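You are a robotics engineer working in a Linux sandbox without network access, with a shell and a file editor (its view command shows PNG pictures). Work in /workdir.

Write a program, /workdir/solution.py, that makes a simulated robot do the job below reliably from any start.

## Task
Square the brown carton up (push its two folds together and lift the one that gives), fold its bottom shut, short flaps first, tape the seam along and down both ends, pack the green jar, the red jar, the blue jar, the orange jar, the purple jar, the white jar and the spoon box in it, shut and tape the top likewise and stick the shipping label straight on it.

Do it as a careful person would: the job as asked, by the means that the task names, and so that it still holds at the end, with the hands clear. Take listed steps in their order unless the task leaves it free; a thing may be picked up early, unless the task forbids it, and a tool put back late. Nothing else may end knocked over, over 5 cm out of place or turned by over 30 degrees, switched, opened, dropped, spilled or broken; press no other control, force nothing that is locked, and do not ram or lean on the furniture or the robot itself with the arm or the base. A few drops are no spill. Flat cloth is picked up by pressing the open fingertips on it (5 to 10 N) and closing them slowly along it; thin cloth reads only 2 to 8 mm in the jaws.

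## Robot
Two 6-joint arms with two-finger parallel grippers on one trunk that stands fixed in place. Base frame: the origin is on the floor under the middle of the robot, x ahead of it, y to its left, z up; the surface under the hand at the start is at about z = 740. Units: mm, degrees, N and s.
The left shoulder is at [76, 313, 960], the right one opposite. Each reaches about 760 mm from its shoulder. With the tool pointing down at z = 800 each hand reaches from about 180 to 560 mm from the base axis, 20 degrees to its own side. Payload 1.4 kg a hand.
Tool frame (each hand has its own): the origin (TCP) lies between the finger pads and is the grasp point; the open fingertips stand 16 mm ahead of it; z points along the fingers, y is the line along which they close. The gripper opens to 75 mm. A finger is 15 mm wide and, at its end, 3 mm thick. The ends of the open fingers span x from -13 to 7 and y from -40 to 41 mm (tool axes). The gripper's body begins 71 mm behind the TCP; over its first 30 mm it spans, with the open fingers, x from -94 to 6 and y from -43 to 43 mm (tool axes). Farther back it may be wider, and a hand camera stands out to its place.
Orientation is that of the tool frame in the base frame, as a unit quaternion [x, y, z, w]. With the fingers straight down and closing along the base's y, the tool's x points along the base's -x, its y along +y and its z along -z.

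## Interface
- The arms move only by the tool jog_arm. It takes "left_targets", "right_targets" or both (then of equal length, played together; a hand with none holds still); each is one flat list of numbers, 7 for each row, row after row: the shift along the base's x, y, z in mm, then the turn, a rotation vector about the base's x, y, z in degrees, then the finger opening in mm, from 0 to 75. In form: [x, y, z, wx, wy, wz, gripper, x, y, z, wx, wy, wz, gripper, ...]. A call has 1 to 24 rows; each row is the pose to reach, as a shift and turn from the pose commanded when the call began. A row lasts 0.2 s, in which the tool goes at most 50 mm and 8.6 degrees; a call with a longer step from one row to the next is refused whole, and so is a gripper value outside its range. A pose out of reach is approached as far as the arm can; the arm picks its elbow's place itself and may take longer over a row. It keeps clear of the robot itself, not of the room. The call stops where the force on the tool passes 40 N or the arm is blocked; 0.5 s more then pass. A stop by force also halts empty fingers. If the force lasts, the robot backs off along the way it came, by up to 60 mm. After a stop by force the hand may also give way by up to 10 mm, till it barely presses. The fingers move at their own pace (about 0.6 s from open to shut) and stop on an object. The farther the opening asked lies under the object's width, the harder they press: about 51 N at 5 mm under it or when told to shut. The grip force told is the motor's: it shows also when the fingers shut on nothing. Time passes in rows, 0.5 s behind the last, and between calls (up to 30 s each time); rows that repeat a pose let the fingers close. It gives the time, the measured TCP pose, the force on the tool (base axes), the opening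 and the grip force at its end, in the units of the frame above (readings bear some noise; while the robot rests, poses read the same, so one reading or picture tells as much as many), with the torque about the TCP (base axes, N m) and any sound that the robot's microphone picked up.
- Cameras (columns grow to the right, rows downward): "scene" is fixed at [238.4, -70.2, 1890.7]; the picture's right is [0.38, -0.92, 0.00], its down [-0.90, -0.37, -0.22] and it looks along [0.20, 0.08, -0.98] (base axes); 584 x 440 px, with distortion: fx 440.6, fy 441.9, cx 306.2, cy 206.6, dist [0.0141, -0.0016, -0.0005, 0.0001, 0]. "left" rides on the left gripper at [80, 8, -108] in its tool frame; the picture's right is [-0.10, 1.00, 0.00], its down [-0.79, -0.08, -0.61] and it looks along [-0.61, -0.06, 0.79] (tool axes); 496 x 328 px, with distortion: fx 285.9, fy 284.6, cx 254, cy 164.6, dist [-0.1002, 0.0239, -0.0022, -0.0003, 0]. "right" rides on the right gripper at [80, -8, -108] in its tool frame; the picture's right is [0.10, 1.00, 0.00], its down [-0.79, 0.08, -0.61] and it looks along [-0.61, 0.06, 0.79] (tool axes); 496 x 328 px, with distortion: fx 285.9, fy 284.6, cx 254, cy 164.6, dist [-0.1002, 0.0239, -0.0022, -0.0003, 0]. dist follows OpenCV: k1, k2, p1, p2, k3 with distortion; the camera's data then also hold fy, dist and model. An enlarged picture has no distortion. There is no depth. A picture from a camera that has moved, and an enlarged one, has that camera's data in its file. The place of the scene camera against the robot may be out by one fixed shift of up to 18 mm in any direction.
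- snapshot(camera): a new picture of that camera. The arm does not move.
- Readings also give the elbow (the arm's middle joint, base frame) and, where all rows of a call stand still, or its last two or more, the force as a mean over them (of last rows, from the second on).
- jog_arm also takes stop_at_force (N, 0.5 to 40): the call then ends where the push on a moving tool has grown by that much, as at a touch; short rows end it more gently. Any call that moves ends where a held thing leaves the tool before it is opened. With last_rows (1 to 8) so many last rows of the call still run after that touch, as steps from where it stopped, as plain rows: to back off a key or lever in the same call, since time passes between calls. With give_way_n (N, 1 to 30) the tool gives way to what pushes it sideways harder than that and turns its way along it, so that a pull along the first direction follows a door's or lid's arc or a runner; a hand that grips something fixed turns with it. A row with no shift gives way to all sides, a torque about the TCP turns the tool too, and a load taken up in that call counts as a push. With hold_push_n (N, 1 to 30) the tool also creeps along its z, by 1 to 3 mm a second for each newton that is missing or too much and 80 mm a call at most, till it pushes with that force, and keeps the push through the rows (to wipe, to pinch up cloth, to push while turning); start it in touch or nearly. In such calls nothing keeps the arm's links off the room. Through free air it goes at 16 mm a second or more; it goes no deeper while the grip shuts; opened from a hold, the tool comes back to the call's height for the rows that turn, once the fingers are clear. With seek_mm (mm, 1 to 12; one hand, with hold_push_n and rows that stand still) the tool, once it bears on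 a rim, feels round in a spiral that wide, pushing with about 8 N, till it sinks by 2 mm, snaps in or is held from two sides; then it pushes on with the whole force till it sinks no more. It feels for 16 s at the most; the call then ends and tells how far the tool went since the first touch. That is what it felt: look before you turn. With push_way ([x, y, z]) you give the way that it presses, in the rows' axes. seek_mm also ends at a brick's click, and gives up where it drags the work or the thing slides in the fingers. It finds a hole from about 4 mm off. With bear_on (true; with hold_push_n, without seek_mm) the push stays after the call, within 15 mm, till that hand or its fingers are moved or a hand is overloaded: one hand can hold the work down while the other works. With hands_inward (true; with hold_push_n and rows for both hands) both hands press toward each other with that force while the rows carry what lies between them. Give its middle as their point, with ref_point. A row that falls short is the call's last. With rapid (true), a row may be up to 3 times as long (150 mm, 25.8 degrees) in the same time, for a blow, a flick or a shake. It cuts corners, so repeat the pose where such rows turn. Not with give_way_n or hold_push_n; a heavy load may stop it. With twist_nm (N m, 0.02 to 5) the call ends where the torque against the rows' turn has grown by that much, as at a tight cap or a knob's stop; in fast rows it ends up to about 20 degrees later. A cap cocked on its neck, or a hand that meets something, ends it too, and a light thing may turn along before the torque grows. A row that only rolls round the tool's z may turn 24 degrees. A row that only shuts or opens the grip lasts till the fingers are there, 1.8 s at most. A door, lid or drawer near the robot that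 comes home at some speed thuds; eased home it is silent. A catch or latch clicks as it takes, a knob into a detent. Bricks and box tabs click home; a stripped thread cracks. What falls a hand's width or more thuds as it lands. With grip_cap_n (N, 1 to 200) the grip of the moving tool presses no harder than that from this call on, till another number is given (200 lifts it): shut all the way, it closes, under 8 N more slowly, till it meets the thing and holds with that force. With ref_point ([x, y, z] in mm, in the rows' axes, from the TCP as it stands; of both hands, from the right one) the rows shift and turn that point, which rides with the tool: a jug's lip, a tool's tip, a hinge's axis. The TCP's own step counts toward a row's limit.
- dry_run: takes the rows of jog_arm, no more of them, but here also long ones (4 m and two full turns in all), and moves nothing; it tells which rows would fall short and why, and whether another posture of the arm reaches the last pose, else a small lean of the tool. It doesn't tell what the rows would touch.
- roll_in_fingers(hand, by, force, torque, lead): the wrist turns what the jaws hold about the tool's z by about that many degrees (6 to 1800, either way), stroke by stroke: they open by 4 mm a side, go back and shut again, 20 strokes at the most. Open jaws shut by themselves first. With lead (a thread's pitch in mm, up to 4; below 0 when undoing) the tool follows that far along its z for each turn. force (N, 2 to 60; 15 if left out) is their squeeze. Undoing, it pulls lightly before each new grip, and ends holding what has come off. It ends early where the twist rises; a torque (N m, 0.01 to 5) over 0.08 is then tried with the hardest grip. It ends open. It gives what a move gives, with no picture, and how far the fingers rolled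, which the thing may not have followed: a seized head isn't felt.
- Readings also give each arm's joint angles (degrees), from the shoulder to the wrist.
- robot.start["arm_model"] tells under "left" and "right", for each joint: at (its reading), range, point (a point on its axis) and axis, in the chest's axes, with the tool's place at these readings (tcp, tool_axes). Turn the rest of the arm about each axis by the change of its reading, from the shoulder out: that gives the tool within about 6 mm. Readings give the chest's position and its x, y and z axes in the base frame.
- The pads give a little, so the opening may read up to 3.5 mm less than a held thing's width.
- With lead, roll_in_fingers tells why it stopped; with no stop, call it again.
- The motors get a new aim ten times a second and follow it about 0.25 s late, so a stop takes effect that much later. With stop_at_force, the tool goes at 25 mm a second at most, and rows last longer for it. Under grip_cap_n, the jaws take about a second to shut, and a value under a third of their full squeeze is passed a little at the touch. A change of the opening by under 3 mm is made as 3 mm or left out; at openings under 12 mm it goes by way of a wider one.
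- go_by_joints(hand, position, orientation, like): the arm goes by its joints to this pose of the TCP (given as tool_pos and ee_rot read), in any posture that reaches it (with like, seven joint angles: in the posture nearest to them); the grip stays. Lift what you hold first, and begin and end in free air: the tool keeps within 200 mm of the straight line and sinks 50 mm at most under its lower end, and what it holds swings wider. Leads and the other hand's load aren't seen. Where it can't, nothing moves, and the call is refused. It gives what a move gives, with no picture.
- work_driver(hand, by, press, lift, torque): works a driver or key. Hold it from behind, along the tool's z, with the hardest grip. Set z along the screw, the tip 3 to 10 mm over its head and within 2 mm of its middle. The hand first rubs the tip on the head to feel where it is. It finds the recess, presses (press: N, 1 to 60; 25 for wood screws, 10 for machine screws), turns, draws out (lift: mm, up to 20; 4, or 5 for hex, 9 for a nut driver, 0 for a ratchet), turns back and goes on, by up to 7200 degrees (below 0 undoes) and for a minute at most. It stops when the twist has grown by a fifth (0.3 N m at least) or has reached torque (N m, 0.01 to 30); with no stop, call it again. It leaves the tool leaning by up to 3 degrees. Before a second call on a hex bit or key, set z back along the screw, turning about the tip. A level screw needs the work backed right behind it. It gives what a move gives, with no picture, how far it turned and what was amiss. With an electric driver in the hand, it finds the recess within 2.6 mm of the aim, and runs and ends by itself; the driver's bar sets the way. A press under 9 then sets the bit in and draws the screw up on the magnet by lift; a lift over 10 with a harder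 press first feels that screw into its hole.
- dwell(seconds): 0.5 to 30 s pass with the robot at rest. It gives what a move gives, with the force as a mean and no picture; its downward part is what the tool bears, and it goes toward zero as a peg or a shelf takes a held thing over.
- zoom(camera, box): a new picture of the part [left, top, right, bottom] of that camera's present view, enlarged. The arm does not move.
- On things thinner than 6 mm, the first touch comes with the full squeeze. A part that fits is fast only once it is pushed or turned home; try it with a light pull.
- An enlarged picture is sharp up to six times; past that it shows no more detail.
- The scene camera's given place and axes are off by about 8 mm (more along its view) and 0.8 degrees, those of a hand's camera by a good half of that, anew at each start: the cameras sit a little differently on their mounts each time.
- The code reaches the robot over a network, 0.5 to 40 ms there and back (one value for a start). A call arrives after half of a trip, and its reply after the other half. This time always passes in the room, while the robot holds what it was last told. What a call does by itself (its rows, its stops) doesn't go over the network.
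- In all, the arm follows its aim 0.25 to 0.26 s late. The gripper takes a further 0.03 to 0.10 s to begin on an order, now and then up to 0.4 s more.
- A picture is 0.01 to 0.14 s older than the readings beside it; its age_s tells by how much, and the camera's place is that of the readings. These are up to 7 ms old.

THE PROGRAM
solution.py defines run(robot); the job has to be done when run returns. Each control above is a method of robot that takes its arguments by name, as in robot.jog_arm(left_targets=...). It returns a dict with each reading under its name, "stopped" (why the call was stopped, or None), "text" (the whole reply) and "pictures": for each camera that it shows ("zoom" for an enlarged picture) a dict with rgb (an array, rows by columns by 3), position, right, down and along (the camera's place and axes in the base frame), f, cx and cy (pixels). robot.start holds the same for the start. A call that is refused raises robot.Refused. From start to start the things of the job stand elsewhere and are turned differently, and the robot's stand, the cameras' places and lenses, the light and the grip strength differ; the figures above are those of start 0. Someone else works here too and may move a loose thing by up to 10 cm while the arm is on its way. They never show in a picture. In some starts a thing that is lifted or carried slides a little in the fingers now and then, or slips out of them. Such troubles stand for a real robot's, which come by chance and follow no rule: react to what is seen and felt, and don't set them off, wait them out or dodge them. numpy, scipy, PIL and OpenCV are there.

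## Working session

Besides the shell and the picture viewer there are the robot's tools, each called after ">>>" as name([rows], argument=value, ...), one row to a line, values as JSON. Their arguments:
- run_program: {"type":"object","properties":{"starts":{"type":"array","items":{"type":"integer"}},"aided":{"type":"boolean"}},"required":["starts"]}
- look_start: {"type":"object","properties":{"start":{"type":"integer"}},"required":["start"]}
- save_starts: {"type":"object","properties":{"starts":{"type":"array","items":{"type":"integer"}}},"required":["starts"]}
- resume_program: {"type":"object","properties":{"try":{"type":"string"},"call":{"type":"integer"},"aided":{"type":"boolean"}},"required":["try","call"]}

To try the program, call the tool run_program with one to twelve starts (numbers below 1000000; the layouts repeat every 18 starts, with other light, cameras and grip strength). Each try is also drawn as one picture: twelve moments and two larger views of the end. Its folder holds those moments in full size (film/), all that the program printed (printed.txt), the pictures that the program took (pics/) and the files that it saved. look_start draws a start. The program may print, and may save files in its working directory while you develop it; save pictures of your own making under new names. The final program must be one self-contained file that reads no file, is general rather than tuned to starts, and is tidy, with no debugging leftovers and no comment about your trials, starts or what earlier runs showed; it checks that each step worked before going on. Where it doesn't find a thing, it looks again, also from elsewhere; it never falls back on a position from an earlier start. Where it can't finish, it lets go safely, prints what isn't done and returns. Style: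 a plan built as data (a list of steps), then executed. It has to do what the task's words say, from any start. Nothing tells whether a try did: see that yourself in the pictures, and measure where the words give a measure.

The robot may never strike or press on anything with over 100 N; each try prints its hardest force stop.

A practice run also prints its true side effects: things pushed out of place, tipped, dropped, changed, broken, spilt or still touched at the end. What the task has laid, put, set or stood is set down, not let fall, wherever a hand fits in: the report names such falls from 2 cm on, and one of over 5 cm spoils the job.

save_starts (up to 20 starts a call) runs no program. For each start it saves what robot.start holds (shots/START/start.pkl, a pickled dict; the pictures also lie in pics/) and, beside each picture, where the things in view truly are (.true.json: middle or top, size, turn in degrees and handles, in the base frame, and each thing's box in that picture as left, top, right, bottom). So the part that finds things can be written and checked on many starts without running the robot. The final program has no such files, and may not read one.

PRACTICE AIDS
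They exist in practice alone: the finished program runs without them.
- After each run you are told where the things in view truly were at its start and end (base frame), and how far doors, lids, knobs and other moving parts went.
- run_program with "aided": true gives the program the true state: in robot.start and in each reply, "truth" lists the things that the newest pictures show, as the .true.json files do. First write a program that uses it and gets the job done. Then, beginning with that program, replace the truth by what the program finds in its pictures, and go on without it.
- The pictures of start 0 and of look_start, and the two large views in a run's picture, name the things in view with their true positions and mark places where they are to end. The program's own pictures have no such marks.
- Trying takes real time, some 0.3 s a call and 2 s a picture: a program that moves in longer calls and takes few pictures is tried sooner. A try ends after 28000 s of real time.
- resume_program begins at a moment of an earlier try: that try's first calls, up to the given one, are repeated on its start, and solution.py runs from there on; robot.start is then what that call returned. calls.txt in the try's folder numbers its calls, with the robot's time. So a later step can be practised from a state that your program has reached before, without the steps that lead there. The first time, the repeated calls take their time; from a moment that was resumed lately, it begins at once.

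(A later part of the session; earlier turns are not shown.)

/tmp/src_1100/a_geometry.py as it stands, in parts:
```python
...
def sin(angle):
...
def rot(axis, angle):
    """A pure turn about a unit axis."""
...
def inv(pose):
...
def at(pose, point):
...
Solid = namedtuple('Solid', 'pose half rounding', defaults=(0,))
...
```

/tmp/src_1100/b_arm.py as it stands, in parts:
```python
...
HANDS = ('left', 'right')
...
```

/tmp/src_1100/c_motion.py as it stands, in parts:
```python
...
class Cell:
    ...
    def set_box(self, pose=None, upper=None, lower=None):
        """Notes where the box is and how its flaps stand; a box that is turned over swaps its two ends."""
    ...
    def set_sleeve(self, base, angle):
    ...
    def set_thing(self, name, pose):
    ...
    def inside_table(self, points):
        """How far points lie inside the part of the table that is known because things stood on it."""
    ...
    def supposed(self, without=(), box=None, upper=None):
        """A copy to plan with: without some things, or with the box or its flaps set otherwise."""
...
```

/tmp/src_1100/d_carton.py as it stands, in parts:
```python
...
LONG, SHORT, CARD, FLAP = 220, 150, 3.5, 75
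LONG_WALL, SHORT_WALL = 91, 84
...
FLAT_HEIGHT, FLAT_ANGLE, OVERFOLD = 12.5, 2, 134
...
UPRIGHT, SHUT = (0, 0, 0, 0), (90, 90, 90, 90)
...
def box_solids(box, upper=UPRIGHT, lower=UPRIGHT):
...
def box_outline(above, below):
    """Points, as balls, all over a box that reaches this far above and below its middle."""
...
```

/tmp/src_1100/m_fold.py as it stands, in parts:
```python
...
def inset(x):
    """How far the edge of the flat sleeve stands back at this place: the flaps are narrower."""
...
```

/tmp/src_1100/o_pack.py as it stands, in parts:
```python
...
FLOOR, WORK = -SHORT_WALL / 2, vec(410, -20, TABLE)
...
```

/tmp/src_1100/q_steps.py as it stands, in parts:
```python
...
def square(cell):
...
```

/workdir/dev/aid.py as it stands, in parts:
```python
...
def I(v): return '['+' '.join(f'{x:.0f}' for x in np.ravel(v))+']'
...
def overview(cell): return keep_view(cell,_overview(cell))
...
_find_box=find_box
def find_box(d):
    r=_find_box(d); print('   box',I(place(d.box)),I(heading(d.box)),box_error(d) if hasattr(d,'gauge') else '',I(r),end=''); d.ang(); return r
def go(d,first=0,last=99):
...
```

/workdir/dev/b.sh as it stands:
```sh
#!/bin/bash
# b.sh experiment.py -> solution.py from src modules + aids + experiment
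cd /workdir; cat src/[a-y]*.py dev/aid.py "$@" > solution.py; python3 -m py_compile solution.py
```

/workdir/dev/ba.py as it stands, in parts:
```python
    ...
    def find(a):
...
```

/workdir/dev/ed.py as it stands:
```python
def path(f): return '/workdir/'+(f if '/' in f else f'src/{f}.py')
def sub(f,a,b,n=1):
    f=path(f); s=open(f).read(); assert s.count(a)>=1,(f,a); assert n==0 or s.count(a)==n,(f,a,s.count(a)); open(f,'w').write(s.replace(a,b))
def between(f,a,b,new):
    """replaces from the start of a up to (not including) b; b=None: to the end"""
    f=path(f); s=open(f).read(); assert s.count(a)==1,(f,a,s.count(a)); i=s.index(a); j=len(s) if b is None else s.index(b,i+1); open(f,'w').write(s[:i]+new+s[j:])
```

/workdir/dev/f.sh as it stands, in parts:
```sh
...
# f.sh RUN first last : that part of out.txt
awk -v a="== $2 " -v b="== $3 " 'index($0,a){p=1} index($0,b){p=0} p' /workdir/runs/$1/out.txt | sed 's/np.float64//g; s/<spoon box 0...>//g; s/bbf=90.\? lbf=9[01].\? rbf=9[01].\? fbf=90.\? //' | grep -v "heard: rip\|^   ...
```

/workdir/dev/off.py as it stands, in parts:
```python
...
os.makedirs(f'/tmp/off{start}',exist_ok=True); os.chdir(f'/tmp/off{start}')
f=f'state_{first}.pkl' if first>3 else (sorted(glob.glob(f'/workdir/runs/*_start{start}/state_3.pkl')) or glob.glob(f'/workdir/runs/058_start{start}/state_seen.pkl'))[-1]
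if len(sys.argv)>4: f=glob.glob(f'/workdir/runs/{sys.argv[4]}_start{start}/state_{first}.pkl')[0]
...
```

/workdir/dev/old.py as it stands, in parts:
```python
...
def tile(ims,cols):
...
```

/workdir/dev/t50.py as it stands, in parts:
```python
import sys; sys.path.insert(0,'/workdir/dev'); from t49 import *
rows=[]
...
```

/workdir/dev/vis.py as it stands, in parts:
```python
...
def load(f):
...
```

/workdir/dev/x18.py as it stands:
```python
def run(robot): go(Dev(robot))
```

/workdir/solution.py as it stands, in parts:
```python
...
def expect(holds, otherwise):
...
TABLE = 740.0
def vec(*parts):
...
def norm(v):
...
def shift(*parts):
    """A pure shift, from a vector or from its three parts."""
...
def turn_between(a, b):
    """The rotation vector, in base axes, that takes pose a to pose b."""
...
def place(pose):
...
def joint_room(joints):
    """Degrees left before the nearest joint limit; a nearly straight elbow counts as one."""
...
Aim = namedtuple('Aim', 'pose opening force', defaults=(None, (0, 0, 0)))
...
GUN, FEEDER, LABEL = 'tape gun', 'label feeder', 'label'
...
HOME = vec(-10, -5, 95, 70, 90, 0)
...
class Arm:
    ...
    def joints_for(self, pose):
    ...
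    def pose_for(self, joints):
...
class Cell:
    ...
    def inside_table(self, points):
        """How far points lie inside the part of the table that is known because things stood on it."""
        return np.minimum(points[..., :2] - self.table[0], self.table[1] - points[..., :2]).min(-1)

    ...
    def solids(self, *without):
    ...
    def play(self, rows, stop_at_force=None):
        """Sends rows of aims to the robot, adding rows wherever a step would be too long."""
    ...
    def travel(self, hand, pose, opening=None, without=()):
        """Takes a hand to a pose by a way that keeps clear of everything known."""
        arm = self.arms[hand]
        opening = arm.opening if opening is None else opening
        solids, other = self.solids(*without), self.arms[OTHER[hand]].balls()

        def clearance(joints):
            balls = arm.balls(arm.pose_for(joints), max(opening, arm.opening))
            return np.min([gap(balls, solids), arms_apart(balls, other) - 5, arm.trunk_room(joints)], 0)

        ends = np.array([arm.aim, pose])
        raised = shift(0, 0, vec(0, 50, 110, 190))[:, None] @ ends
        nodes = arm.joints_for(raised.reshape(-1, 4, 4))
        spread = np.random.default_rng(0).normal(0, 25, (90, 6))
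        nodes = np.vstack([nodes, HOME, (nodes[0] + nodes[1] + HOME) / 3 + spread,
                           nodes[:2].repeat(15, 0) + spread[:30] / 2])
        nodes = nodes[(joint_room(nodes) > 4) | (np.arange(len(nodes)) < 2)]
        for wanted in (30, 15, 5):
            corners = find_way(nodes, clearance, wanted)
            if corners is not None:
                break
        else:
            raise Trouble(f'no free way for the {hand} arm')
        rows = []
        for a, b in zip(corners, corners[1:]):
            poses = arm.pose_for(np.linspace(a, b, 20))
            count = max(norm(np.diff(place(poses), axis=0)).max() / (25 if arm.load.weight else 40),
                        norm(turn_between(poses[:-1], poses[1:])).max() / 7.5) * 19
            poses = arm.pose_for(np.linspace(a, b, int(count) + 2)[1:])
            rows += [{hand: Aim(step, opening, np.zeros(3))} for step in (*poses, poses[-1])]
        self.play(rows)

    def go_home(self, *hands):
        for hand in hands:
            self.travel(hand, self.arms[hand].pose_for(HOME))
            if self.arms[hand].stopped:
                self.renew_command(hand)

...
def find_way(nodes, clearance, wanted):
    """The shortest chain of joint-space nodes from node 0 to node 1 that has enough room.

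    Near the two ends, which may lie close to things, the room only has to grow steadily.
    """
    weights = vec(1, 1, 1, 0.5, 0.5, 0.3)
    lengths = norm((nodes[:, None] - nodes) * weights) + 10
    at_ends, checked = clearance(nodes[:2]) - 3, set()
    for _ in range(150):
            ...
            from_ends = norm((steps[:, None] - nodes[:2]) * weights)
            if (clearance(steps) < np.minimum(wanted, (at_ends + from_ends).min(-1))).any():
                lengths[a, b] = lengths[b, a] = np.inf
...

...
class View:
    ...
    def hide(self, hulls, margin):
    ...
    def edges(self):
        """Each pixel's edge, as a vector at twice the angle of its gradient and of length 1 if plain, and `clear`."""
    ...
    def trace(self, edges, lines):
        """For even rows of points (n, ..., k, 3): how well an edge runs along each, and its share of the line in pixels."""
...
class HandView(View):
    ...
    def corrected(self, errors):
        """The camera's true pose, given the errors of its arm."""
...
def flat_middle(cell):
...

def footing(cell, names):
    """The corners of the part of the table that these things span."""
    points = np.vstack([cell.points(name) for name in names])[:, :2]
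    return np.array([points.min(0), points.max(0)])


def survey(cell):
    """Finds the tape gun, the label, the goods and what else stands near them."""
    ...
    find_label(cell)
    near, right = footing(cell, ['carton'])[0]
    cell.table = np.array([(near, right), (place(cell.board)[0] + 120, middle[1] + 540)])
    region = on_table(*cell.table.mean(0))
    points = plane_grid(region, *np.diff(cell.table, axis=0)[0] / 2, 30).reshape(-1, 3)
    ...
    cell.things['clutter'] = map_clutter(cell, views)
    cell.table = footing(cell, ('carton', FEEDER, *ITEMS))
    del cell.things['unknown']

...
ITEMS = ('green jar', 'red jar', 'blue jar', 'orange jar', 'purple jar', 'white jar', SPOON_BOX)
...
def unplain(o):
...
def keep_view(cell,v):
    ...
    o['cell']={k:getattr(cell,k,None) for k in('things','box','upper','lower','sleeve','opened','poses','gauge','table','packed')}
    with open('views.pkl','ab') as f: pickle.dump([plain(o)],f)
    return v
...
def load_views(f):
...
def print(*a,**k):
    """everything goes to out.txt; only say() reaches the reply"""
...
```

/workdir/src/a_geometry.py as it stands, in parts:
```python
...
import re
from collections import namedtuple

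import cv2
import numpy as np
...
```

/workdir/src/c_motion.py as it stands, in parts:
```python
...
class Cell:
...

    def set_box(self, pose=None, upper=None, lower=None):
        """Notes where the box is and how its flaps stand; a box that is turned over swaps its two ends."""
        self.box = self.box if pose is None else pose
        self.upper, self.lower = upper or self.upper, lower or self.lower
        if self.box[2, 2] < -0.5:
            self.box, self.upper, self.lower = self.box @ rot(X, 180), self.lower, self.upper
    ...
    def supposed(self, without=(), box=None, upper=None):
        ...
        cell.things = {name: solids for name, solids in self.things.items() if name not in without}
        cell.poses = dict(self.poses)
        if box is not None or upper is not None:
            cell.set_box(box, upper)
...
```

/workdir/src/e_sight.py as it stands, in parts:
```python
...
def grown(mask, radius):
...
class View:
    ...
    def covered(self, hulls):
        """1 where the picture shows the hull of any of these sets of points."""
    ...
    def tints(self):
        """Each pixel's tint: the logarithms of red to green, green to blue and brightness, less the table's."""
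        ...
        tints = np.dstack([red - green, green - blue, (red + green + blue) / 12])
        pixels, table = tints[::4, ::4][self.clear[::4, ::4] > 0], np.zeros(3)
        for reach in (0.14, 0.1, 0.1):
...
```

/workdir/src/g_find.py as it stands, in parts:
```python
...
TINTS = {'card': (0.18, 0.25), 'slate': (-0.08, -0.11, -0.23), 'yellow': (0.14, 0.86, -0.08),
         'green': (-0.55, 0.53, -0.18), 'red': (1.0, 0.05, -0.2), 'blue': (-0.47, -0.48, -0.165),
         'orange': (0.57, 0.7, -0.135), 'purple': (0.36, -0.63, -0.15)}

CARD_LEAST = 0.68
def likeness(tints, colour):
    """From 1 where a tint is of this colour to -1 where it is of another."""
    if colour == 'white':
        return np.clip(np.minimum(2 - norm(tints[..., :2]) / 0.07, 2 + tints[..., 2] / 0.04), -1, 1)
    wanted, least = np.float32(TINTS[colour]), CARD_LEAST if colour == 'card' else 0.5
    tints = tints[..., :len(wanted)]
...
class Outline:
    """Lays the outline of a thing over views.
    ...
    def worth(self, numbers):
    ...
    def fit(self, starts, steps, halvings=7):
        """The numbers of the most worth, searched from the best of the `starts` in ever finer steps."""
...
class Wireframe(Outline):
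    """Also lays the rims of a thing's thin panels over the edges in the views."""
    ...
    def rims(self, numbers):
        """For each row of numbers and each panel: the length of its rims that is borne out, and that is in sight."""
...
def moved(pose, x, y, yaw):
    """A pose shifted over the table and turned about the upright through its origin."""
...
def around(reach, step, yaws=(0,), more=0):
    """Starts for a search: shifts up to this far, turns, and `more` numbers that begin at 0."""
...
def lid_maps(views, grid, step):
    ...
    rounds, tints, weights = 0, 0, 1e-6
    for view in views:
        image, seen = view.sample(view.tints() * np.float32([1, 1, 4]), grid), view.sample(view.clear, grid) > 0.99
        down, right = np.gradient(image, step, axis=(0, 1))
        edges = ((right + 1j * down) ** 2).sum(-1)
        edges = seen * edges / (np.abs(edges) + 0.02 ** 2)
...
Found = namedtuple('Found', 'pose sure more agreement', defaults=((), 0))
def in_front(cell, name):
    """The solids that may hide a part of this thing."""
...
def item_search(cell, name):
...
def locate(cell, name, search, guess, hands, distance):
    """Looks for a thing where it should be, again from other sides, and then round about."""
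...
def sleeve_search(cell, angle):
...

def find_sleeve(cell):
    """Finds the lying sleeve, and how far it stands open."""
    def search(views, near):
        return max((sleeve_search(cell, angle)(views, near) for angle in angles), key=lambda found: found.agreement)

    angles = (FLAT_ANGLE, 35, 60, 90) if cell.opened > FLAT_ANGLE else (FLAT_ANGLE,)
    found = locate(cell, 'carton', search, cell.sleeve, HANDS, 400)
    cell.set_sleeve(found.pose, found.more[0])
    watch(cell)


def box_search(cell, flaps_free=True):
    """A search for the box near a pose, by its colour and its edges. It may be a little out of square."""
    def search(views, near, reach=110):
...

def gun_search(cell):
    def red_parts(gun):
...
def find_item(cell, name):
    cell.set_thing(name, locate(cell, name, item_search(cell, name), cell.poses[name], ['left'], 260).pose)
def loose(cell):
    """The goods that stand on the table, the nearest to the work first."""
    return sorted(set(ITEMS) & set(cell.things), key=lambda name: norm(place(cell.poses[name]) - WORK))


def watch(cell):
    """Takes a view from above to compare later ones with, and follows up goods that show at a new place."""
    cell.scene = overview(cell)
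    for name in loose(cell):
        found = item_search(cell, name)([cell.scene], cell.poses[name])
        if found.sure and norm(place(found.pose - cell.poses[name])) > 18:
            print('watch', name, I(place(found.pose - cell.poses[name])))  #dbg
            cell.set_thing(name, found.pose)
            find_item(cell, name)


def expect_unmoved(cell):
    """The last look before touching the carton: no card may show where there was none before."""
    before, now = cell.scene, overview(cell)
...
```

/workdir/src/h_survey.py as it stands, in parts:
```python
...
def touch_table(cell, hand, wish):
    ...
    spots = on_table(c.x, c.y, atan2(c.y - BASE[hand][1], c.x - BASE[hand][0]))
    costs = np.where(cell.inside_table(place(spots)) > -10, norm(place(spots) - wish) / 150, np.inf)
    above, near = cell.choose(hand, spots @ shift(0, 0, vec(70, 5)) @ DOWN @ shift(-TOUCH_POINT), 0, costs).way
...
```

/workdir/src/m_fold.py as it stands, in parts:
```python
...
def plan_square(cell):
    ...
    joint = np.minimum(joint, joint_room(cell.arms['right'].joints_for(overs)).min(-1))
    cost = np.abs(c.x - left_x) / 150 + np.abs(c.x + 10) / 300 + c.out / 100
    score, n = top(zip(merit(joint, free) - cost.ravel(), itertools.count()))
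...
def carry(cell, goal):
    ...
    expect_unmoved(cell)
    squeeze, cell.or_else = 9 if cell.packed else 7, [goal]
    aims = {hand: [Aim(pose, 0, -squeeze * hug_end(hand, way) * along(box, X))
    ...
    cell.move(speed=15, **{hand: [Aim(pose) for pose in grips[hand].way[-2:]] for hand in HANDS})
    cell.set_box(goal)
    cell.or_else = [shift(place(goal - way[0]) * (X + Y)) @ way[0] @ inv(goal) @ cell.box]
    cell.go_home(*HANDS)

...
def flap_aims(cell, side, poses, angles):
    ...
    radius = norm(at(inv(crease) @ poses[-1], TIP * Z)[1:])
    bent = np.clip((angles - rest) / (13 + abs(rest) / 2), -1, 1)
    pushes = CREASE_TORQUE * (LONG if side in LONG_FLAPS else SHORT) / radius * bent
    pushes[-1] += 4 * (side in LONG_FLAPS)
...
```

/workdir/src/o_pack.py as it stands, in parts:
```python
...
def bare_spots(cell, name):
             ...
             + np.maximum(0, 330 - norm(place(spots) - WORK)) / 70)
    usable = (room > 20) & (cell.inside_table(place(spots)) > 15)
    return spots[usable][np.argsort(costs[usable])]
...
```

View /workdir/pics/m.png

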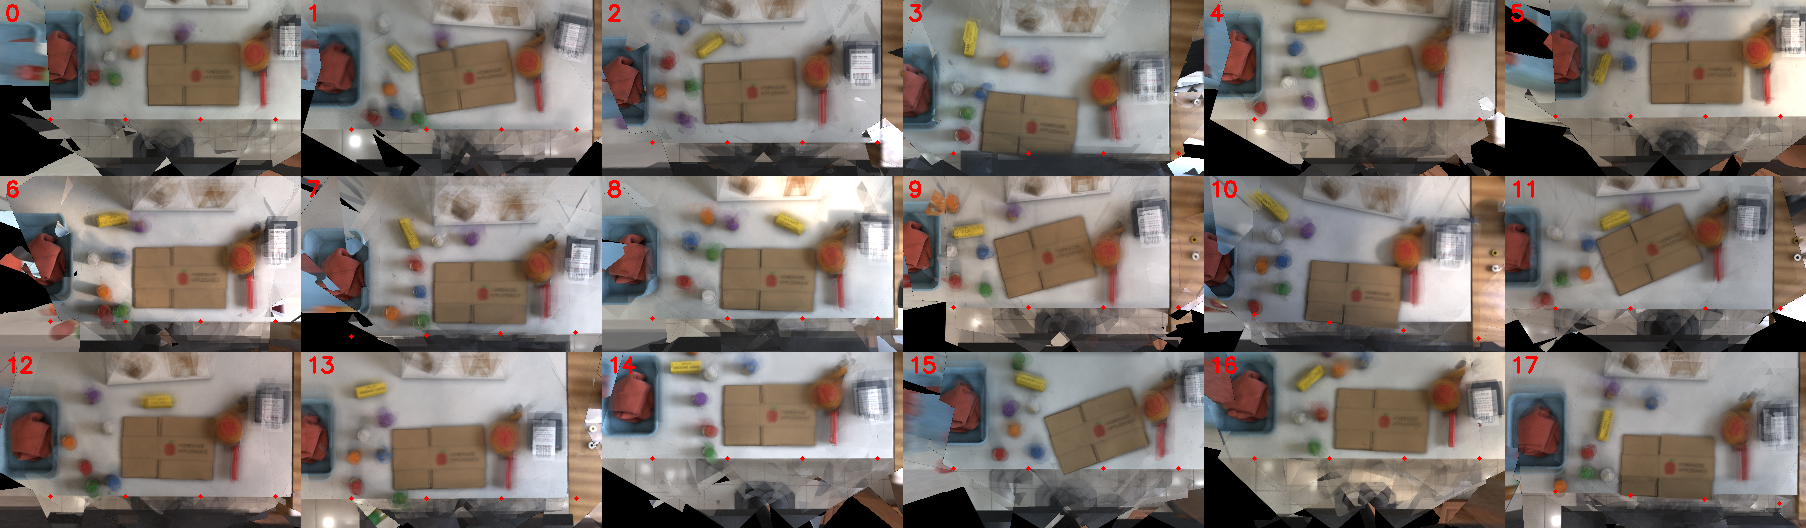

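```bash
cd /workdir
cat > /tmp/e.py <<'E'
import sys; sys.path.insert(0,'/workdir/dev')
from ed import *
# ---- travel
between('c_motion','''        ends = np.array([arm.aim, pose])''','''    def go_home(''','''        ends = np.array([arm.aim, pose])
        raised = shift(0, 0, vec(0, 50, 110, 190))[:, None] @ ends
        backed = ends @ shift(0, 0, vec(-40, -100))[:, None]
        nodes = arm.joints_for(np.concatenate([raised, backed]).reshape(-1, 4, 4))
        spread = np.random.default_rng(0).normal(0, 25, (90, 6))
        nodes = np.vstack([nodes, HOME, (nodes[0] + nodes[1] + HOME) / 3 + spread,
                           nodes[:2].repeat(20, 0) + spread[:40] / 2.5])
        nodes = nodes[(joint_room(nodes) > 4) | (np.arange(len(nodes)) < 2)]
        ways = (find_way(nodes, clearance, wanted) for wanted in (30, 15, 5))
        corners = next((way for way in ways if way is not None), None)
        expect(corners is not None, f'no free way for the {hand} arm')
        rows = []
        for a, b in zip(corners, corners[1:]):
            joints = np.linspace(a, b, 30)
            poses, pace = arm.pose_for(joints), np.clip(0.8 * clearance(joints), 9, 25 if arm.load.weight else 40)
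            spans = np.maximum(norm(np.diff(place(poses), axis=0)) / pace[1:],
                               norm(turn_between(poses[:-1], poses[1:])) / np.minimum(pace[1:] / 3, 7.5))
            times = np.r_[0, np.cumsum(spans + 1e-6)]
            shares = np.interp(np.linspace(0, times[-1], int(times[-1]) + 2)[1:], times, np.linspace(0, 1, 30))
            poses = arm.pose_for(a + (b - a) * np.r_[shares, 1][:, None])
            rows += [{hand: Aim(step, opening, np.zeros(3))} for step in poses]
        self.play(rows)

''')
sub('c_motion','''"""Takes a hand to a pose by a way that keeps clear of everything known."""''','''"""Takes a hand to a pose by a way that keeps clear of everything known, slowly where that is near."""''')
sub('c_motion','''(at_ends + from_ends).min(-1))).any():''','''(at_ends + from_ends * wanted / 12).min(-1))).any():''')
# ---- table edge
sub('h_survey','''def footing(cell, names):
    """The corners of the part of the table that these things span."""
    points = np.vstack([cell.points(name) for name in names])[:, :2]
    return np.array([points.min(0), points.max(0)])
''','''def near_edge(cell, views):
    """How far ahead the table begins: the line across it along which most views show an edge."""
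    ahead = np.arange(140, flat_middle(cell)[0] - 70, 2)
    lines = vec(ahead[:, None], np.arange(-400, 501, 30), TABLE)
    borne, in_sight = 0, 300
    for view in map(copy.copy, views):
        view.hide(map(corners, cell.solids('table', 'unknown', 'board')), 3)
        support, lengths = view.trace(view.edges(), lines)
        borne, in_sight = borne + (support * lengths).sum(-1), in_sight + lengths.sum(-1)
    return ahead[(borne / in_sight).argmax()]
''')
sub('h_survey','''    near, right = footing(cell, ['carton'])[0]
    cell.table = np.array([(near, right), (place(cell.board)[0] + 120, middle[1] + 540)])
''','''    cell.table = np.array([(near_edge(cell, cell.survey.views), middle[1] - 200),
                           (place(cell.board)[0] + 120, middle[1] + 540)])
''')
sub('h_survey','''    cell.table = footing(cell, ('carton', FEEDER, *ITEMS))
''','''    points = np.vstack([cell.points(name) for name in (FEEDER, *ITEMS)])[:, :2]
    cell.table = np.array([(near_edge(cell, cell.survey.views + views), points[:, 1].min()), points.max(0)])
''')
sub('c_motion','''"""How far points lie inside the part of the table that is known because things stood on it."""''','''"""How far points lie inside the part of the table that is known: from its edge to the farthest things."""''')
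E
python3 /tmp/e.py; dev/b.sh dev/x18.py
cat > /tmp/t2.py <<'E'
import sys,glob,pickle,time; sys.path.insert(0,'/workdir')
from solution import *
import solution as S
out={}
for s in range(18):
    f=[g for g in sorted(glob.glob(f"/workdir/runs/0[56]*_start{s}/views.pkl")) if "/057" not in g and glob.glob(g.replace("views.pkl","state_3.pkl"))+glob.glob(g.replace("views.pkl","state_seen.pkl"))][0]
    V=[v for v in load_views(f)][:44]
    st=glob.glob(f.replace('views.pkl','state_3.pkl'))+glob.glob(f.replace('views.pkl','state_seen.pkl'))
    d=object.__new__(Dev); d.__dict__.update(unplain(pickle.load(open(st[0],'rb'))))
    V=[v for v in V if isinstance(v,HandView)]
    for v in V: v.pose=v.corrected(d.arms[v.hand].errors)
    b=near_edge(d,V); d.things={k:v for k,v in d.things.items() if k not in (*ITEMS,'clutter')}; a=near_edge(d,V[:30]); out[s]=b
    print(s,a,b,end=' | ')
pickle.dump(out,open('/workdir/dev/edges.pkl','wb'))
E
python3 /tmp/t2.py
```

```text
Traceback (most recent call last):
  File "/tmp/t2.py", line 12, in <module>
    b=near_edge(d,V); d.things={k:v for k,v in d.things.items() if k not in (*ITEMS,'clutter')}; a=near_edge(d,V[:30]); out[s]=b
  File "/workdir/solution.py", line 1518, in near_edge
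    support, lengths = view.trace(view.edges(), lines)
                                  ~~~~~~~~~~^^
  File "/workdir/solution.py", line 851, in edges
    down, right = np.gradient(self.tints() * np.float32([1, 1, 4]), axis=(0, 1))
                              ~~~~~~~~~~^^
  File "/workdir/solution.py", line 845, in tints
    grey = pixels[apart <= max(reach, apart.min())]
                                      ~~~~~~~~~^^
ValueError: zero-size array to reduction operation minimum which has no identity
```

```bash
cd /workdir; cat > /tmp/e.py <<'E'
import sys; sys.path.insert(0,'/workdir/dev')
from ed import *
sub('h_survey','''    for view in map(copy.copy, views):
        view.hide(map(corners, cell.solids('table', 'unknown', 'board')), 3)
        support, lengths = view.trace(view.edges(), lines)
''','''    for view in views:
        bare = 1 - grown(view.covered(map(corners, cell.solids('table', 'unknown', 'board'))), 3)
        support, lengths = view.trace(view.edges() * bare[..., None], lines)
''')
sub('e_sight','''        pixels, table = tints[::4, ::4][self.clear[::4, ::4] > 0], np.zeros(3)''','''        clear = self.clear[::4, ::4]
        pixels, table = tints[::4, ::4][clear == clear.max()], np.zeros(3)''')
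E
python3 /tmp/e.py; dev/b.sh dev/x18.py; python3 /tmp/t2.py
```

```text
0 294.0 294.0 | 1 254.0 254.0 | 2 202.0 202.0 | 3 154.0 158.0 | 4 294.0 294.0 | 5 304.0 304.0 | 6 190.0 190.0 | 7 140.0 140.0 | 8 202.0 202.0 | 9 244.0 244.0 | 10 188.0 188.0 | 11 240.0 240.0 | 12 194.0 194.0 | 13 186.0 186.0 | 14 346.0 346.0 | 15 304.0 304.0 | 16 346.0 346.0 | 17 204.0 204.0 | 
```

```bash
cd /workdir; cat > /tmp/e.py <<'E'
import sys; sys.path.insert(0,'/workdir/dev')
from ed import *
sub('h_survey','''points[:, 1].min()), points.max(0)])''','''points[:, 1].min()), points.max(0) + 25])''')
sub('h_survey','''cell.inside_table(place(spots)) > -10,''','''cell.inside_table(place(spots)) > 25,''')
sub('o_pack','''(cell.inside_table(place(spots)) > 15)''','''(cell.inside_table(place(spots)) > 36)''')
# ---- baseline before the looks; seen flap angles
between('g_find','def find_sleeve(cell):','def box_search(','''def find_sleeve(cell):
    """Finds the lying sleeve, and how far it stands open."""
    def search(views, near):
        return max((sleeve_search(cell, angle)(views, near) for angle in angles), key=lambda found: found.agreement)

    angles = (FLAT_ANGLE, 35, 60, 90) if cell.opened > FLAT_ANGLE else (FLAT_ANGLE,)
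    cell.scene = overview(cell)
    found = locate(cell, 'carton', search, cell.sleeve, HANDS, 400)
    cell.set_sleeve(found.pose, found.more[0])
    follow_goods(cell)


''')
between('g_find','def box_search(','def gun_search(','''def box_search(cell):
    """A search for the box near a pose, by its colour and its edges. It may be a little out of square."""
    def shape(near, x, y, yaw, skew, *bends):
        box = moved(near, x, y, yaw) @ (np.eye(4) + sin(skew)[..., None, None] * np.outer((1, 0, 0, 0), (0, 1, 0, 0)))
        inside = Solid(box @ rot(X, 90), vec(LONG, SHORT_WALL, SHORT) / 2)
        return [*box_solids(box, [*map(np.add, bends, cell.upper)], cell.lower), inside], []

    def search(views, near, reach=110):
        parts = views, 'card', partial(shape, near), in_front(cell, 'carton')
        frame = Wireframe(plainness, *parts, vec(0, 0, 0, 1, *[0.04] * 4))
        numbers = Outline(*parts).fit(around(reach, 22, (-24, -12, 0, 12, 24), 5), [12, 12, 6, 0, 0, 0, 0, 0], 2)
        numbers = frame.fit(numbers + around(8, 4, (-2, 0, 2), 5), [3, 3, 2, 2, 0, 0, 0, 0], 2)
        for _ in range(2):
            for side in range(4 * free):
                tries = np.tile(numbers, (38, 1))
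                tries[1:, 4 + side] = np.arange(-80, 101, 5) - cell.upper[side]
                numbers = frame.fit(tries, [0], 0)
            numbers = frame.fit(numbers[None], [4, 4, 2, 2] + [4 * free] * 4, 4)
        borne, in_sight = frame.rims(numbers[None])
        support = borne.sum() / (in_sight.sum() + 200)
        print(f'<box {support:.2f} skew {numbers[3]:.0f}>', end='')  #dbg
        return Found(moved(near, *numbers[:3]), support > 0.38, numbers[4:] + cell.upper, frame.worth(numbers[None])[0])

    free, loose_flap, shut_flap = cell.upper != SHUT, (1, 1, 1, 0.5), (0, 0.5, 0.5, 0.5)
    plainness = ([loose_flap if free else shut_flap] * 4 + [(0, 0.5, 0.5, 0)] * 4
                 + [loose_flap if cell.lower != SHUT else shut_flap] * 4 + [(0, 0, 0, 0)])
    return search


def find_box(cell, hands=HANDS):
    """Finds the box and the angles of its upper flaps, and tells how far it stood from where it was meant to.

    It is also looked for in the states `or_else`, in case it did not follow the hands.
    """
    def search(views, near):
        finds = [(box_search(state)(views, shift(place(near - cell.box) * (X + Y)) @ state.box), state)
                 for state in (cell, *cell.or_else)]
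        found, state = max(finds, key=lambda find: find[0].agreement)
        return found._replace(more=(found.more, state))

    cell.scene, meant = overview(cell), cell.box
    found = locate(cell, 'carton', search, meant, hands, 400)
    seen, state = found.more
    print('seen', I(seen), end='')  #dbg
    cell.lower, cell.bottom_up, cell.or_else = state.lower, state.bottom_up, []
    cell.set_box(found.pose, np.where(np.abs(seen - state.upper) > 7, seen, state.upper))
    return norm(at(cell.box - meant, box_outline(0, 0)[:, :3])).max()


''')
between('g_find','def loose(cell):','def expect_unmoved','''

def loose(cell):
    """The goods that stand on the table, the nearest to the work first."""
    return sorted(set(ITEMS) & set(cell.things), key=lambda name: norm(place(cell.poses[name]) - WORK))


def follow_goods(cell):
    """Follows up those goods that the last view from above shows at a new place."""
    for name in loose(cell):
        found = item_search(cell, name)([cell.scene], cell.poses[name])
        if found.sure and norm(place(found.pose - cell.poses[name])) > 18:
            print('watch', name, I(place(found.pose - cell.poses[name])))  #dbg
            cell.set_thing(name, found.pose)
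            find_item(cell, name)


''')
sub('g_find','''    return norm(at(cell.box - meant, box_outline(0, 0)[:, :3])).max()''','''    follow_goods(cell)
    return norm(at(cell.box - meant, box_outline(0, 0)[:, :3])).max()''')
sub('g_find','''

CARD_LEAST = 0.68
def likeness''','''

def likeness''')
sub('g_find','''    wanted, least = np.float32(TINTS[colour]), CARD_LEAST if colour == 'card' else 0.5''','''    wanted, least = np.float32(TINTS[colour]), 0.68 if colour == 'card' else 0.5''')
sub('a_geometry','from collections import namedtuple\n','from collections import namedtuple\nfrom functools import partial\n')
sub('c_motion','''    def set_box(self, pose=None, upper=None, lower=None):''','''    def set_box(self, pose=None, upper=None):''')
sub('c_motion','''        self.upper, self.lower = upper or self.upper, lower or self.lower
''','''        self.upper = self.upper if upper is None else tuple(upper)
''')
sub('c_motion','''        cell.poses = dict(self.poses)
''','''        cell.poses, cell.or_else = dict(self.poses), []
''')
sub('m_fold','''    squeeze, cell.or_else = 9 if cell.packed else 7, [goal]''','''    squeeze, cell.or_else = 9 if cell.packed else 7, [cell.supposed(box=goal)]''')
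sub('m_fold','''    cell.set_box(goal)
    cell.or_else = [shift(place(goal - way[0]) * (X + Y)) @ way[0] @ inv(goal) @ cell.box]
''','''    untipped = cell.supposed(box=shift(place(goal - cell.box) * (X + Y)) @ cell.box)
    cell.set_box(goal)
    cell.or_else = [untipped]
''')
sub('m_fold','''    cost = np.abs(c.x - left_x) / 150 + np.abs(c.x + 10) / 300 + c.out / 100''','''    cost = np.abs(c.x - left_x) / 150 + np.abs(c.x + 10) / 300 + c.out / 100 + inset(c.x) / 5''')
sub('m_fold','''    bent = np.clip((angles - rest) / (13 + abs(rest) / 2), -1, 1)
''','''    way = np.sign(angles[-1] - angles[0])
    bent = way * np.clip(way * (angles - rest) / (13 + abs(rest) / 2), 0, 1)
''')
sub('dev/aid.py','''def find_box(d):
    r=_find_box(d);''','''def find_box(d,*a):
    r=_find_box(d,*a);''')
E
python3 /tmp/e.py; dev/b.sh dev/x18.py; cat /tmp/w4.py | head -50; grep -h "squeezed(10\|over\|^== 3" runs/062_start*/out.txt | head -0
```

```text
from w import *
import time
P=dict(least=0.68,shift=0,step=1,alt=0,scene=0)
for a in sys.argv[1:]:
    if '=' in a: k,v=a.split('='); P[k]=float(v)
S.CARD_LEAST=P['least']; R=[]; rng=np.random.default_rng(1); out=[]
S.print=lambda *a,**k:out.append(a[0])
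for k,e in list(enumerate(E))[::int(P['step'])]:
    c=cell_of(e); t0=time.time(); c.upper=tuple(c.upper); c.lower=tuple(c.lower); out.clear()
    if abs(e['mid'][2]-place(c.box)[2])>12: continue
    views=e['views']+[e['scene']]*int(P['scene']); a=rng.uniform(0,360)
    near=moved(c.box,P['shift']*cos(a),P['shift']*sin(a),P['shift']/6*rng.choice([-1,1]))
    f=box_search(c)(views,near,110 if P['shift'] or norm(e['mid']-place(c.box))>30 else 22); B=f.pose; ang=f.more
    err=at(inv(B),e['mid']); ey=wrap(heading(B)-e['yaw'],180); da=ang-(e['angles'] if e['angles'] is not None else c.upper); alt=[]
    if P['alt']:
        for tip in (90,-90):
            c2=c.supposed(); A=c.box@rot(X,tip); o=carried(A,box_outline(extent(c.upper),extent(c.lower))); c2.set_box(shift(0,0,TABLE-o[:,2].min())@A)
            alt.append(box_search(c2)(views,c2.box,66).agreement)
    R.append([*err[:2],ey,np.nanmax(np.abs(da),initial=0)])
    if 'v' in sys.argv or norm(err[:2])>5 or R[-1][3]>12 or not f.sure or max(alt,default=0)>.7*f.agreement: print(k,e['run'][9:],e['n'],I(err[:2]),f'{ey:.1f}',I(ang),I(da),*out,I(f.agreement),I(alt),f'{time.time()-t0:.1f}s')
R=np.array(R); print(P,'\n',len(R),'median',np.median(np.abs(R),0).round(1),'p90',np.percentile(np.abs(R),90,axis=0).round(1))
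```

```bash
cd /workdir; cat > /tmp/e.py <<'E'
import sys; sys.path.insert(0,'/workdir/dev')
from ed import *
sub('g_find','''shift(place(near - cell.box) * (X + Y)) @ state.box''','''shift(place(near - state.box) * (X + Y)) @ state.box''')
E
python3 /tmp/e.py; for s in 1 4 12; do grep -h "roller\|heard\|borne" runs/062_start$s/out.txt | head -18 | cut -c1-200; echo; done
```

```text
strayed 0 [396] borne |L p[360 11 901] e[-6 8 -7] F[  0.7  -0.8 -16.6] w42
[402] 2 roller [-80 9 -50] e [100] axis [-3 100 2] F [ 4.1 -1.  -1.8] L [ 0.3  0.1 -8.4] gun [-2 1 -2][-1 3 -2] box err [41 8 0] yaw 2.8 t 90
[404] 7 roller [-69 4 15] e [96] axis [-2 100 1] F [ 0.3 -1.3 -2.8] L [  1.5   0.4 -11.8] gun [0 -2 -2][1 -1 -2] box err [41 8 0] yaw 2.8 t 90
behind -1.8 [405] ['heard: rip, rip, rip']
[406] 10 roller [5 1 10] e [90] axis [-1 100 0] F [ 0.4  2.3 -4.5] L [  2.6   0.4 -12. ] gun [-1 -2 -3][-1 -0 -3] box err [41 8 0] yaw 2.8 t 90
[409] ['heard: rip, rip']
[410] 12 roller [74 -6 10] e [56] axis [-2 100 -1] F [ 2.8  3.1 -3.3] L [-0.2 -0.2 -1.5] gun [0 -1 -3][1 0 -3] box err [41 8 0] yaw 2.8 t 90
[433] borne |L p[441 16 907] e[5 -1 4] F[ -1.1   1.4 -13. ] w0
[434] ['heard: rip, rip']
[435] 16 roller [115 -3 10] e [38] axis [0 100 -1] F [ 1.2  1.9 -6.1] L [  2.3  -0.7 -13. ] gun [-1 -4 -3][-0 -2 -3] box err [41 8 0] yaw 2.8 t 90
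behind 20.5 [436] ['heard: rip']
behind 19.4 behind 17.9 [439] ['heard: rip']
[440] 18 roller [50 45 10] e [22] axis [11 99 9] F [-1.6  0.2 -8.1] L [  3.   -0.3 -14.6] gun [-1 -3 -2][-0 -1 -2] box err [41 8 0] yaw 2.8 t 90
[441] ['heard: snap, rip']
[442] 19 roller [38 3 7] e [49] axis [8 100 -4] F [ 7.   3.8 -6.3] L [  2.1  -0.8 -15.1] gun [-0 -1 -2][0 3 -2] box err [40 6 0] yaw 2.8 t 90
heard: rip, rip, ripheard: rip, ripheard: rip, ripheard: ripheard: ripheard: snap, rip
[443] ['heard: rip']
[444] 20 roller [116 -28 9] e [58] axis [4 99 -11] F [ 6.2  5.  -5.7] L [  1.1  -0.9 -14.3] gun [1 -1 -3][1 2 -3] box err [40 6 0] yaw 2.8 t 90

strayed 0 [419] borne |L p[373 5 900] e[-9 9 -10] F[  0.3  -0.1 -15.2] w42
[424] ['heard: rip']
[425] 2 roller [-114 -1 -49] e [94] axis [-1 100 -1] F [ 6.   0.1 -1.1] L [ -9.   -0.1 -17.6] gun [-2 2 1][-2 4 1] box err [5 0 0] yaw -0.3 t 90
[426] ['heard: rip']
[427] 7 roller [-71 2 14] e [95] axis [-3 100 0] F [-0.2  1.1 -0. ] L [ -4.3   0.  -17.2] gun [-1 -1 -0][-1 -1 0] box err [5 1 0] yaw -0.3 t 90
behind -1.3 [428] ['heard: rip, rip, rip']
[429] 10 roller [11 7 8] e [91] axis [-1 100 2] F [ 0.4  1.  -5.8] L [ -3.2  -0.1 -17.4] gun [-3 -0 -1][-3 1 -1] box err [5 1 0] yaw -0.3 t 90
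[432] ['heard: rip, rip, rip']
[433] 12 roller [75 -2 8] e [56] axis [-2 100 -0] F [ 1.8  1.7 -4.7] L [0.2 0.3 0.6] gun [-2 -0 -1][-2 0 -1] box err [5 1 0] yaw -0.3 t 90
[448] borne |L p[451 11 908] e[-2 -1 2] F[  0.2  -0.2 -14. ] w0
[449] ['heard: rip']
[450] 16 roller [136 -0 -19] e [43] axis [-1 100 0] F [-0.3 -0.  -0.4] L [  0.7  -0.8 -13.6] gun [-3 -3 -2][-2 -3 -1] box err [5 1 0] yaw -0.3 t 90
behind -8.9 [451] ['heard: rip']
[452] 18 roller [119 5 -49] e [39] axis [2 100 -0] F [-9.5 -2.6 -4.6] L [  0.8   0.2 -15. ] gun [-7 -4 -1][-6 -5 -2] box err [4 2 0] yaw -1.3 t 90
[453] ['heard: snap']
[454] 19 roller [126 -2 -48] e [65] axis [2 100 -1] F [-3.8 -0.7 -2.1] L [ -0.6  -0.4 -14.6] gun [-3 -6 -1][-2 -8 -1] box err [4 2 0] yaw -1.3 t 90
heard: ripheard: ripheard: rip, rip, ripheard: rip, rip, ripheard: ripheard: ripheard: snap
[456] 20 roller [162 -4 -38] e [66] axis [-0 100 -2] F [-0.2  0.1 -0.8] L [ -1.4  -1.2 -14.6] gun [-2 -3 -1][-1 -4 -1] box err [4 2 0] yaw -1.3 t 90

strayed 0 [396] borne |L p[354 -12 901] e[-8 8 -10] F[  0.    0.2 -14.1] w42
[401] ['heard: rip']
[402] 2 roller [-116 0 -50] e [93] axis [-1 100 -0] F [ 6.4 -0.2 -0.7] L [ -8.3   0.  -17.1] gun [-3 3 1][-3 5 0] box err [4 2 0] yaw -0.9 t 90
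[403] ['heard: rip']
[404] 7 roller [-68 3 15] e [96] axis [-3 100 1] F [-0.3  0.8  0.2] L [ -2.5  -0.1 -14.9] gun [-2 0 -0][-1 0 -1] box err [4 3 0] yaw -0.9 t 90
behind -1.6 [405] ['heard: rip, rip, rip']
[406] 10 roller [11 6 7] e [90] axis [-1 100 2] F [ 0.4  1.8 -4.4] L [ -0.3  -0.2 -13.7] gun [-3 -0 -0][-3 0 -1] box err [4 3 0] yaw -0.9 t 90
[409] ['heard: rip, rip, rip']
[410] 12 roller [73 -1 8] e [56] axis [-2 100 0] F [ 2.9  3.3 -2.7] L [0.8 0.8 4. ] gun [-3 0 -1][-2 1 -2] box err [4 3 0] yaw -0.9 t 90
[413] borne |L p[430 -3 908] e[-2 1 -2] F[  0.    1.4 -11.6] w0
[414] ['heard: rip']
[415] 16 roller [137 0 -19] e [43] axis [-1 100 1] F [0.  0.1 0.4] L [  1.4  -1.6 -11.5] gun [-3 -3 -3][-2 -2 -3] box err [4 3 0] yaw -0.9 t 90
behind -8.5 [416] ['heard: rip']
[417] 18 roller [117 7 -48] e [39] axis [2 100 1] F [-7.7 -2.  -3. ] L [  0.1  -0.  -15.2] gun [-6 -4 -2][-6 -5 -3] box err [3 3 0] yaw -0.9 t 90
[418] ['heard: snap']
[419] 19 roller [124 -1 -49] e [64] axis [2 100 -1] F [-3.2 -0.2 -1.7] L [ -0.2  -1.8 -13.9] gun [-3 -5 -2][-2 -6 -2] box err [3 1 0] yaw -0.9 t 90
heard: ripheard: ripheard: rip, rip, ripheard: rip, rip, ripheard: ripheard: ripheard: snap
[421] 20 roller [163 -5 -38] e [66] axis [-0 100 -2] F [-0.8 -1.4 -2.6] L [ -0.2  -2.2 -12.4] gun [-2 -2 -2][-0 -4 -2] box err [3 1 0] yaw -0.9 t 90
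```

```bash
cd /workdir; for s in 1 4 12 14 15 16 17; do grep -h "roller\|heard:.*\]$" runs/062_start$s/out.txt | sed 's/.*\] \([0-9]*\) roller \(\[[^]]*\]\).* F \(\[[^]]*\]\) L.*/\1\2/; s/.*heard: \(.*\).\]/\1/' | tr '\n' ' ' | sed 's/rip, /r/g; s/rip/r/g'; echo; done
```

```text
2[-80 9 -50] 7[-69 4 15] rrr 10[5 1 10] rr 12[74 -6 10] rr 16[115 -3 10] r r 18[50 45 10] snap, r 19[38 3 7] r 20[116 -28 9] snap r 2[-118 -0 -52] rr 7[-72 3 16] rrr 10[6 7 7] rrrr 12[78 -4 7] r 16[138 -3 -18] rsnap, r 18[119 3 -48] snap 19[126 -1 -49] 20[161 -5 -38] 
r 2[-114 -1 -49] r 7[-71 2 14] rrr 10[11 7 8] rrr 12[75 -2 8] r 16[136 -0 -19] r 18[119 5 -49] snap 19[126 -2 -48] 20[162 -4 -38] 
r 2[-116 0 -50] r 7[-68 3 15] rrr 10[11 6 7] rrr 12[73 -1 8] r 16[137 0 -19] r 18[117 7 -48] snap 19[124 -1 -49] 20[163 -5 -38] 
2[-116 1 -53] rr 7[-67 6 14] rrr 10[5 4 10] rrr 12[72 -2 11] rr 16[136 1 -19] r 18[119 4 -47] snap 19[126 -4 -47] 20[163 -5 -37] 
2[-121 -1 -49] rr 7[-68 4 14] rrr 10[9 5 8] rrrr 12[75 -5 9] r 16[136 0 -18] r 18[116 6 -48] snap 19[123 -0 -48] 20[161 -4 -39] crash 
r 2[-118 -0 -49] rr 7[-65 4 14] rrr 10[6 3 10] rrrr 12[74 -2 10] r 16[137 -0 -19] r 18[115 9 -46] snap 19[123 -2 -47] 20[163 -7 -37] 
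2[-116 -0 -51] rr 7[-68 5 15] rrr 10[5 3 10] rrr 12[74 -4 10] r 16[135 -1 -19] r 18[116 6 -48] snap 19[123 -2 -47] 20[163 -5 -37] r 2[-116 1 -50] rr 7[-118 -5 17] 10[-94 6 17] 12[47 34 -5] snap 
```

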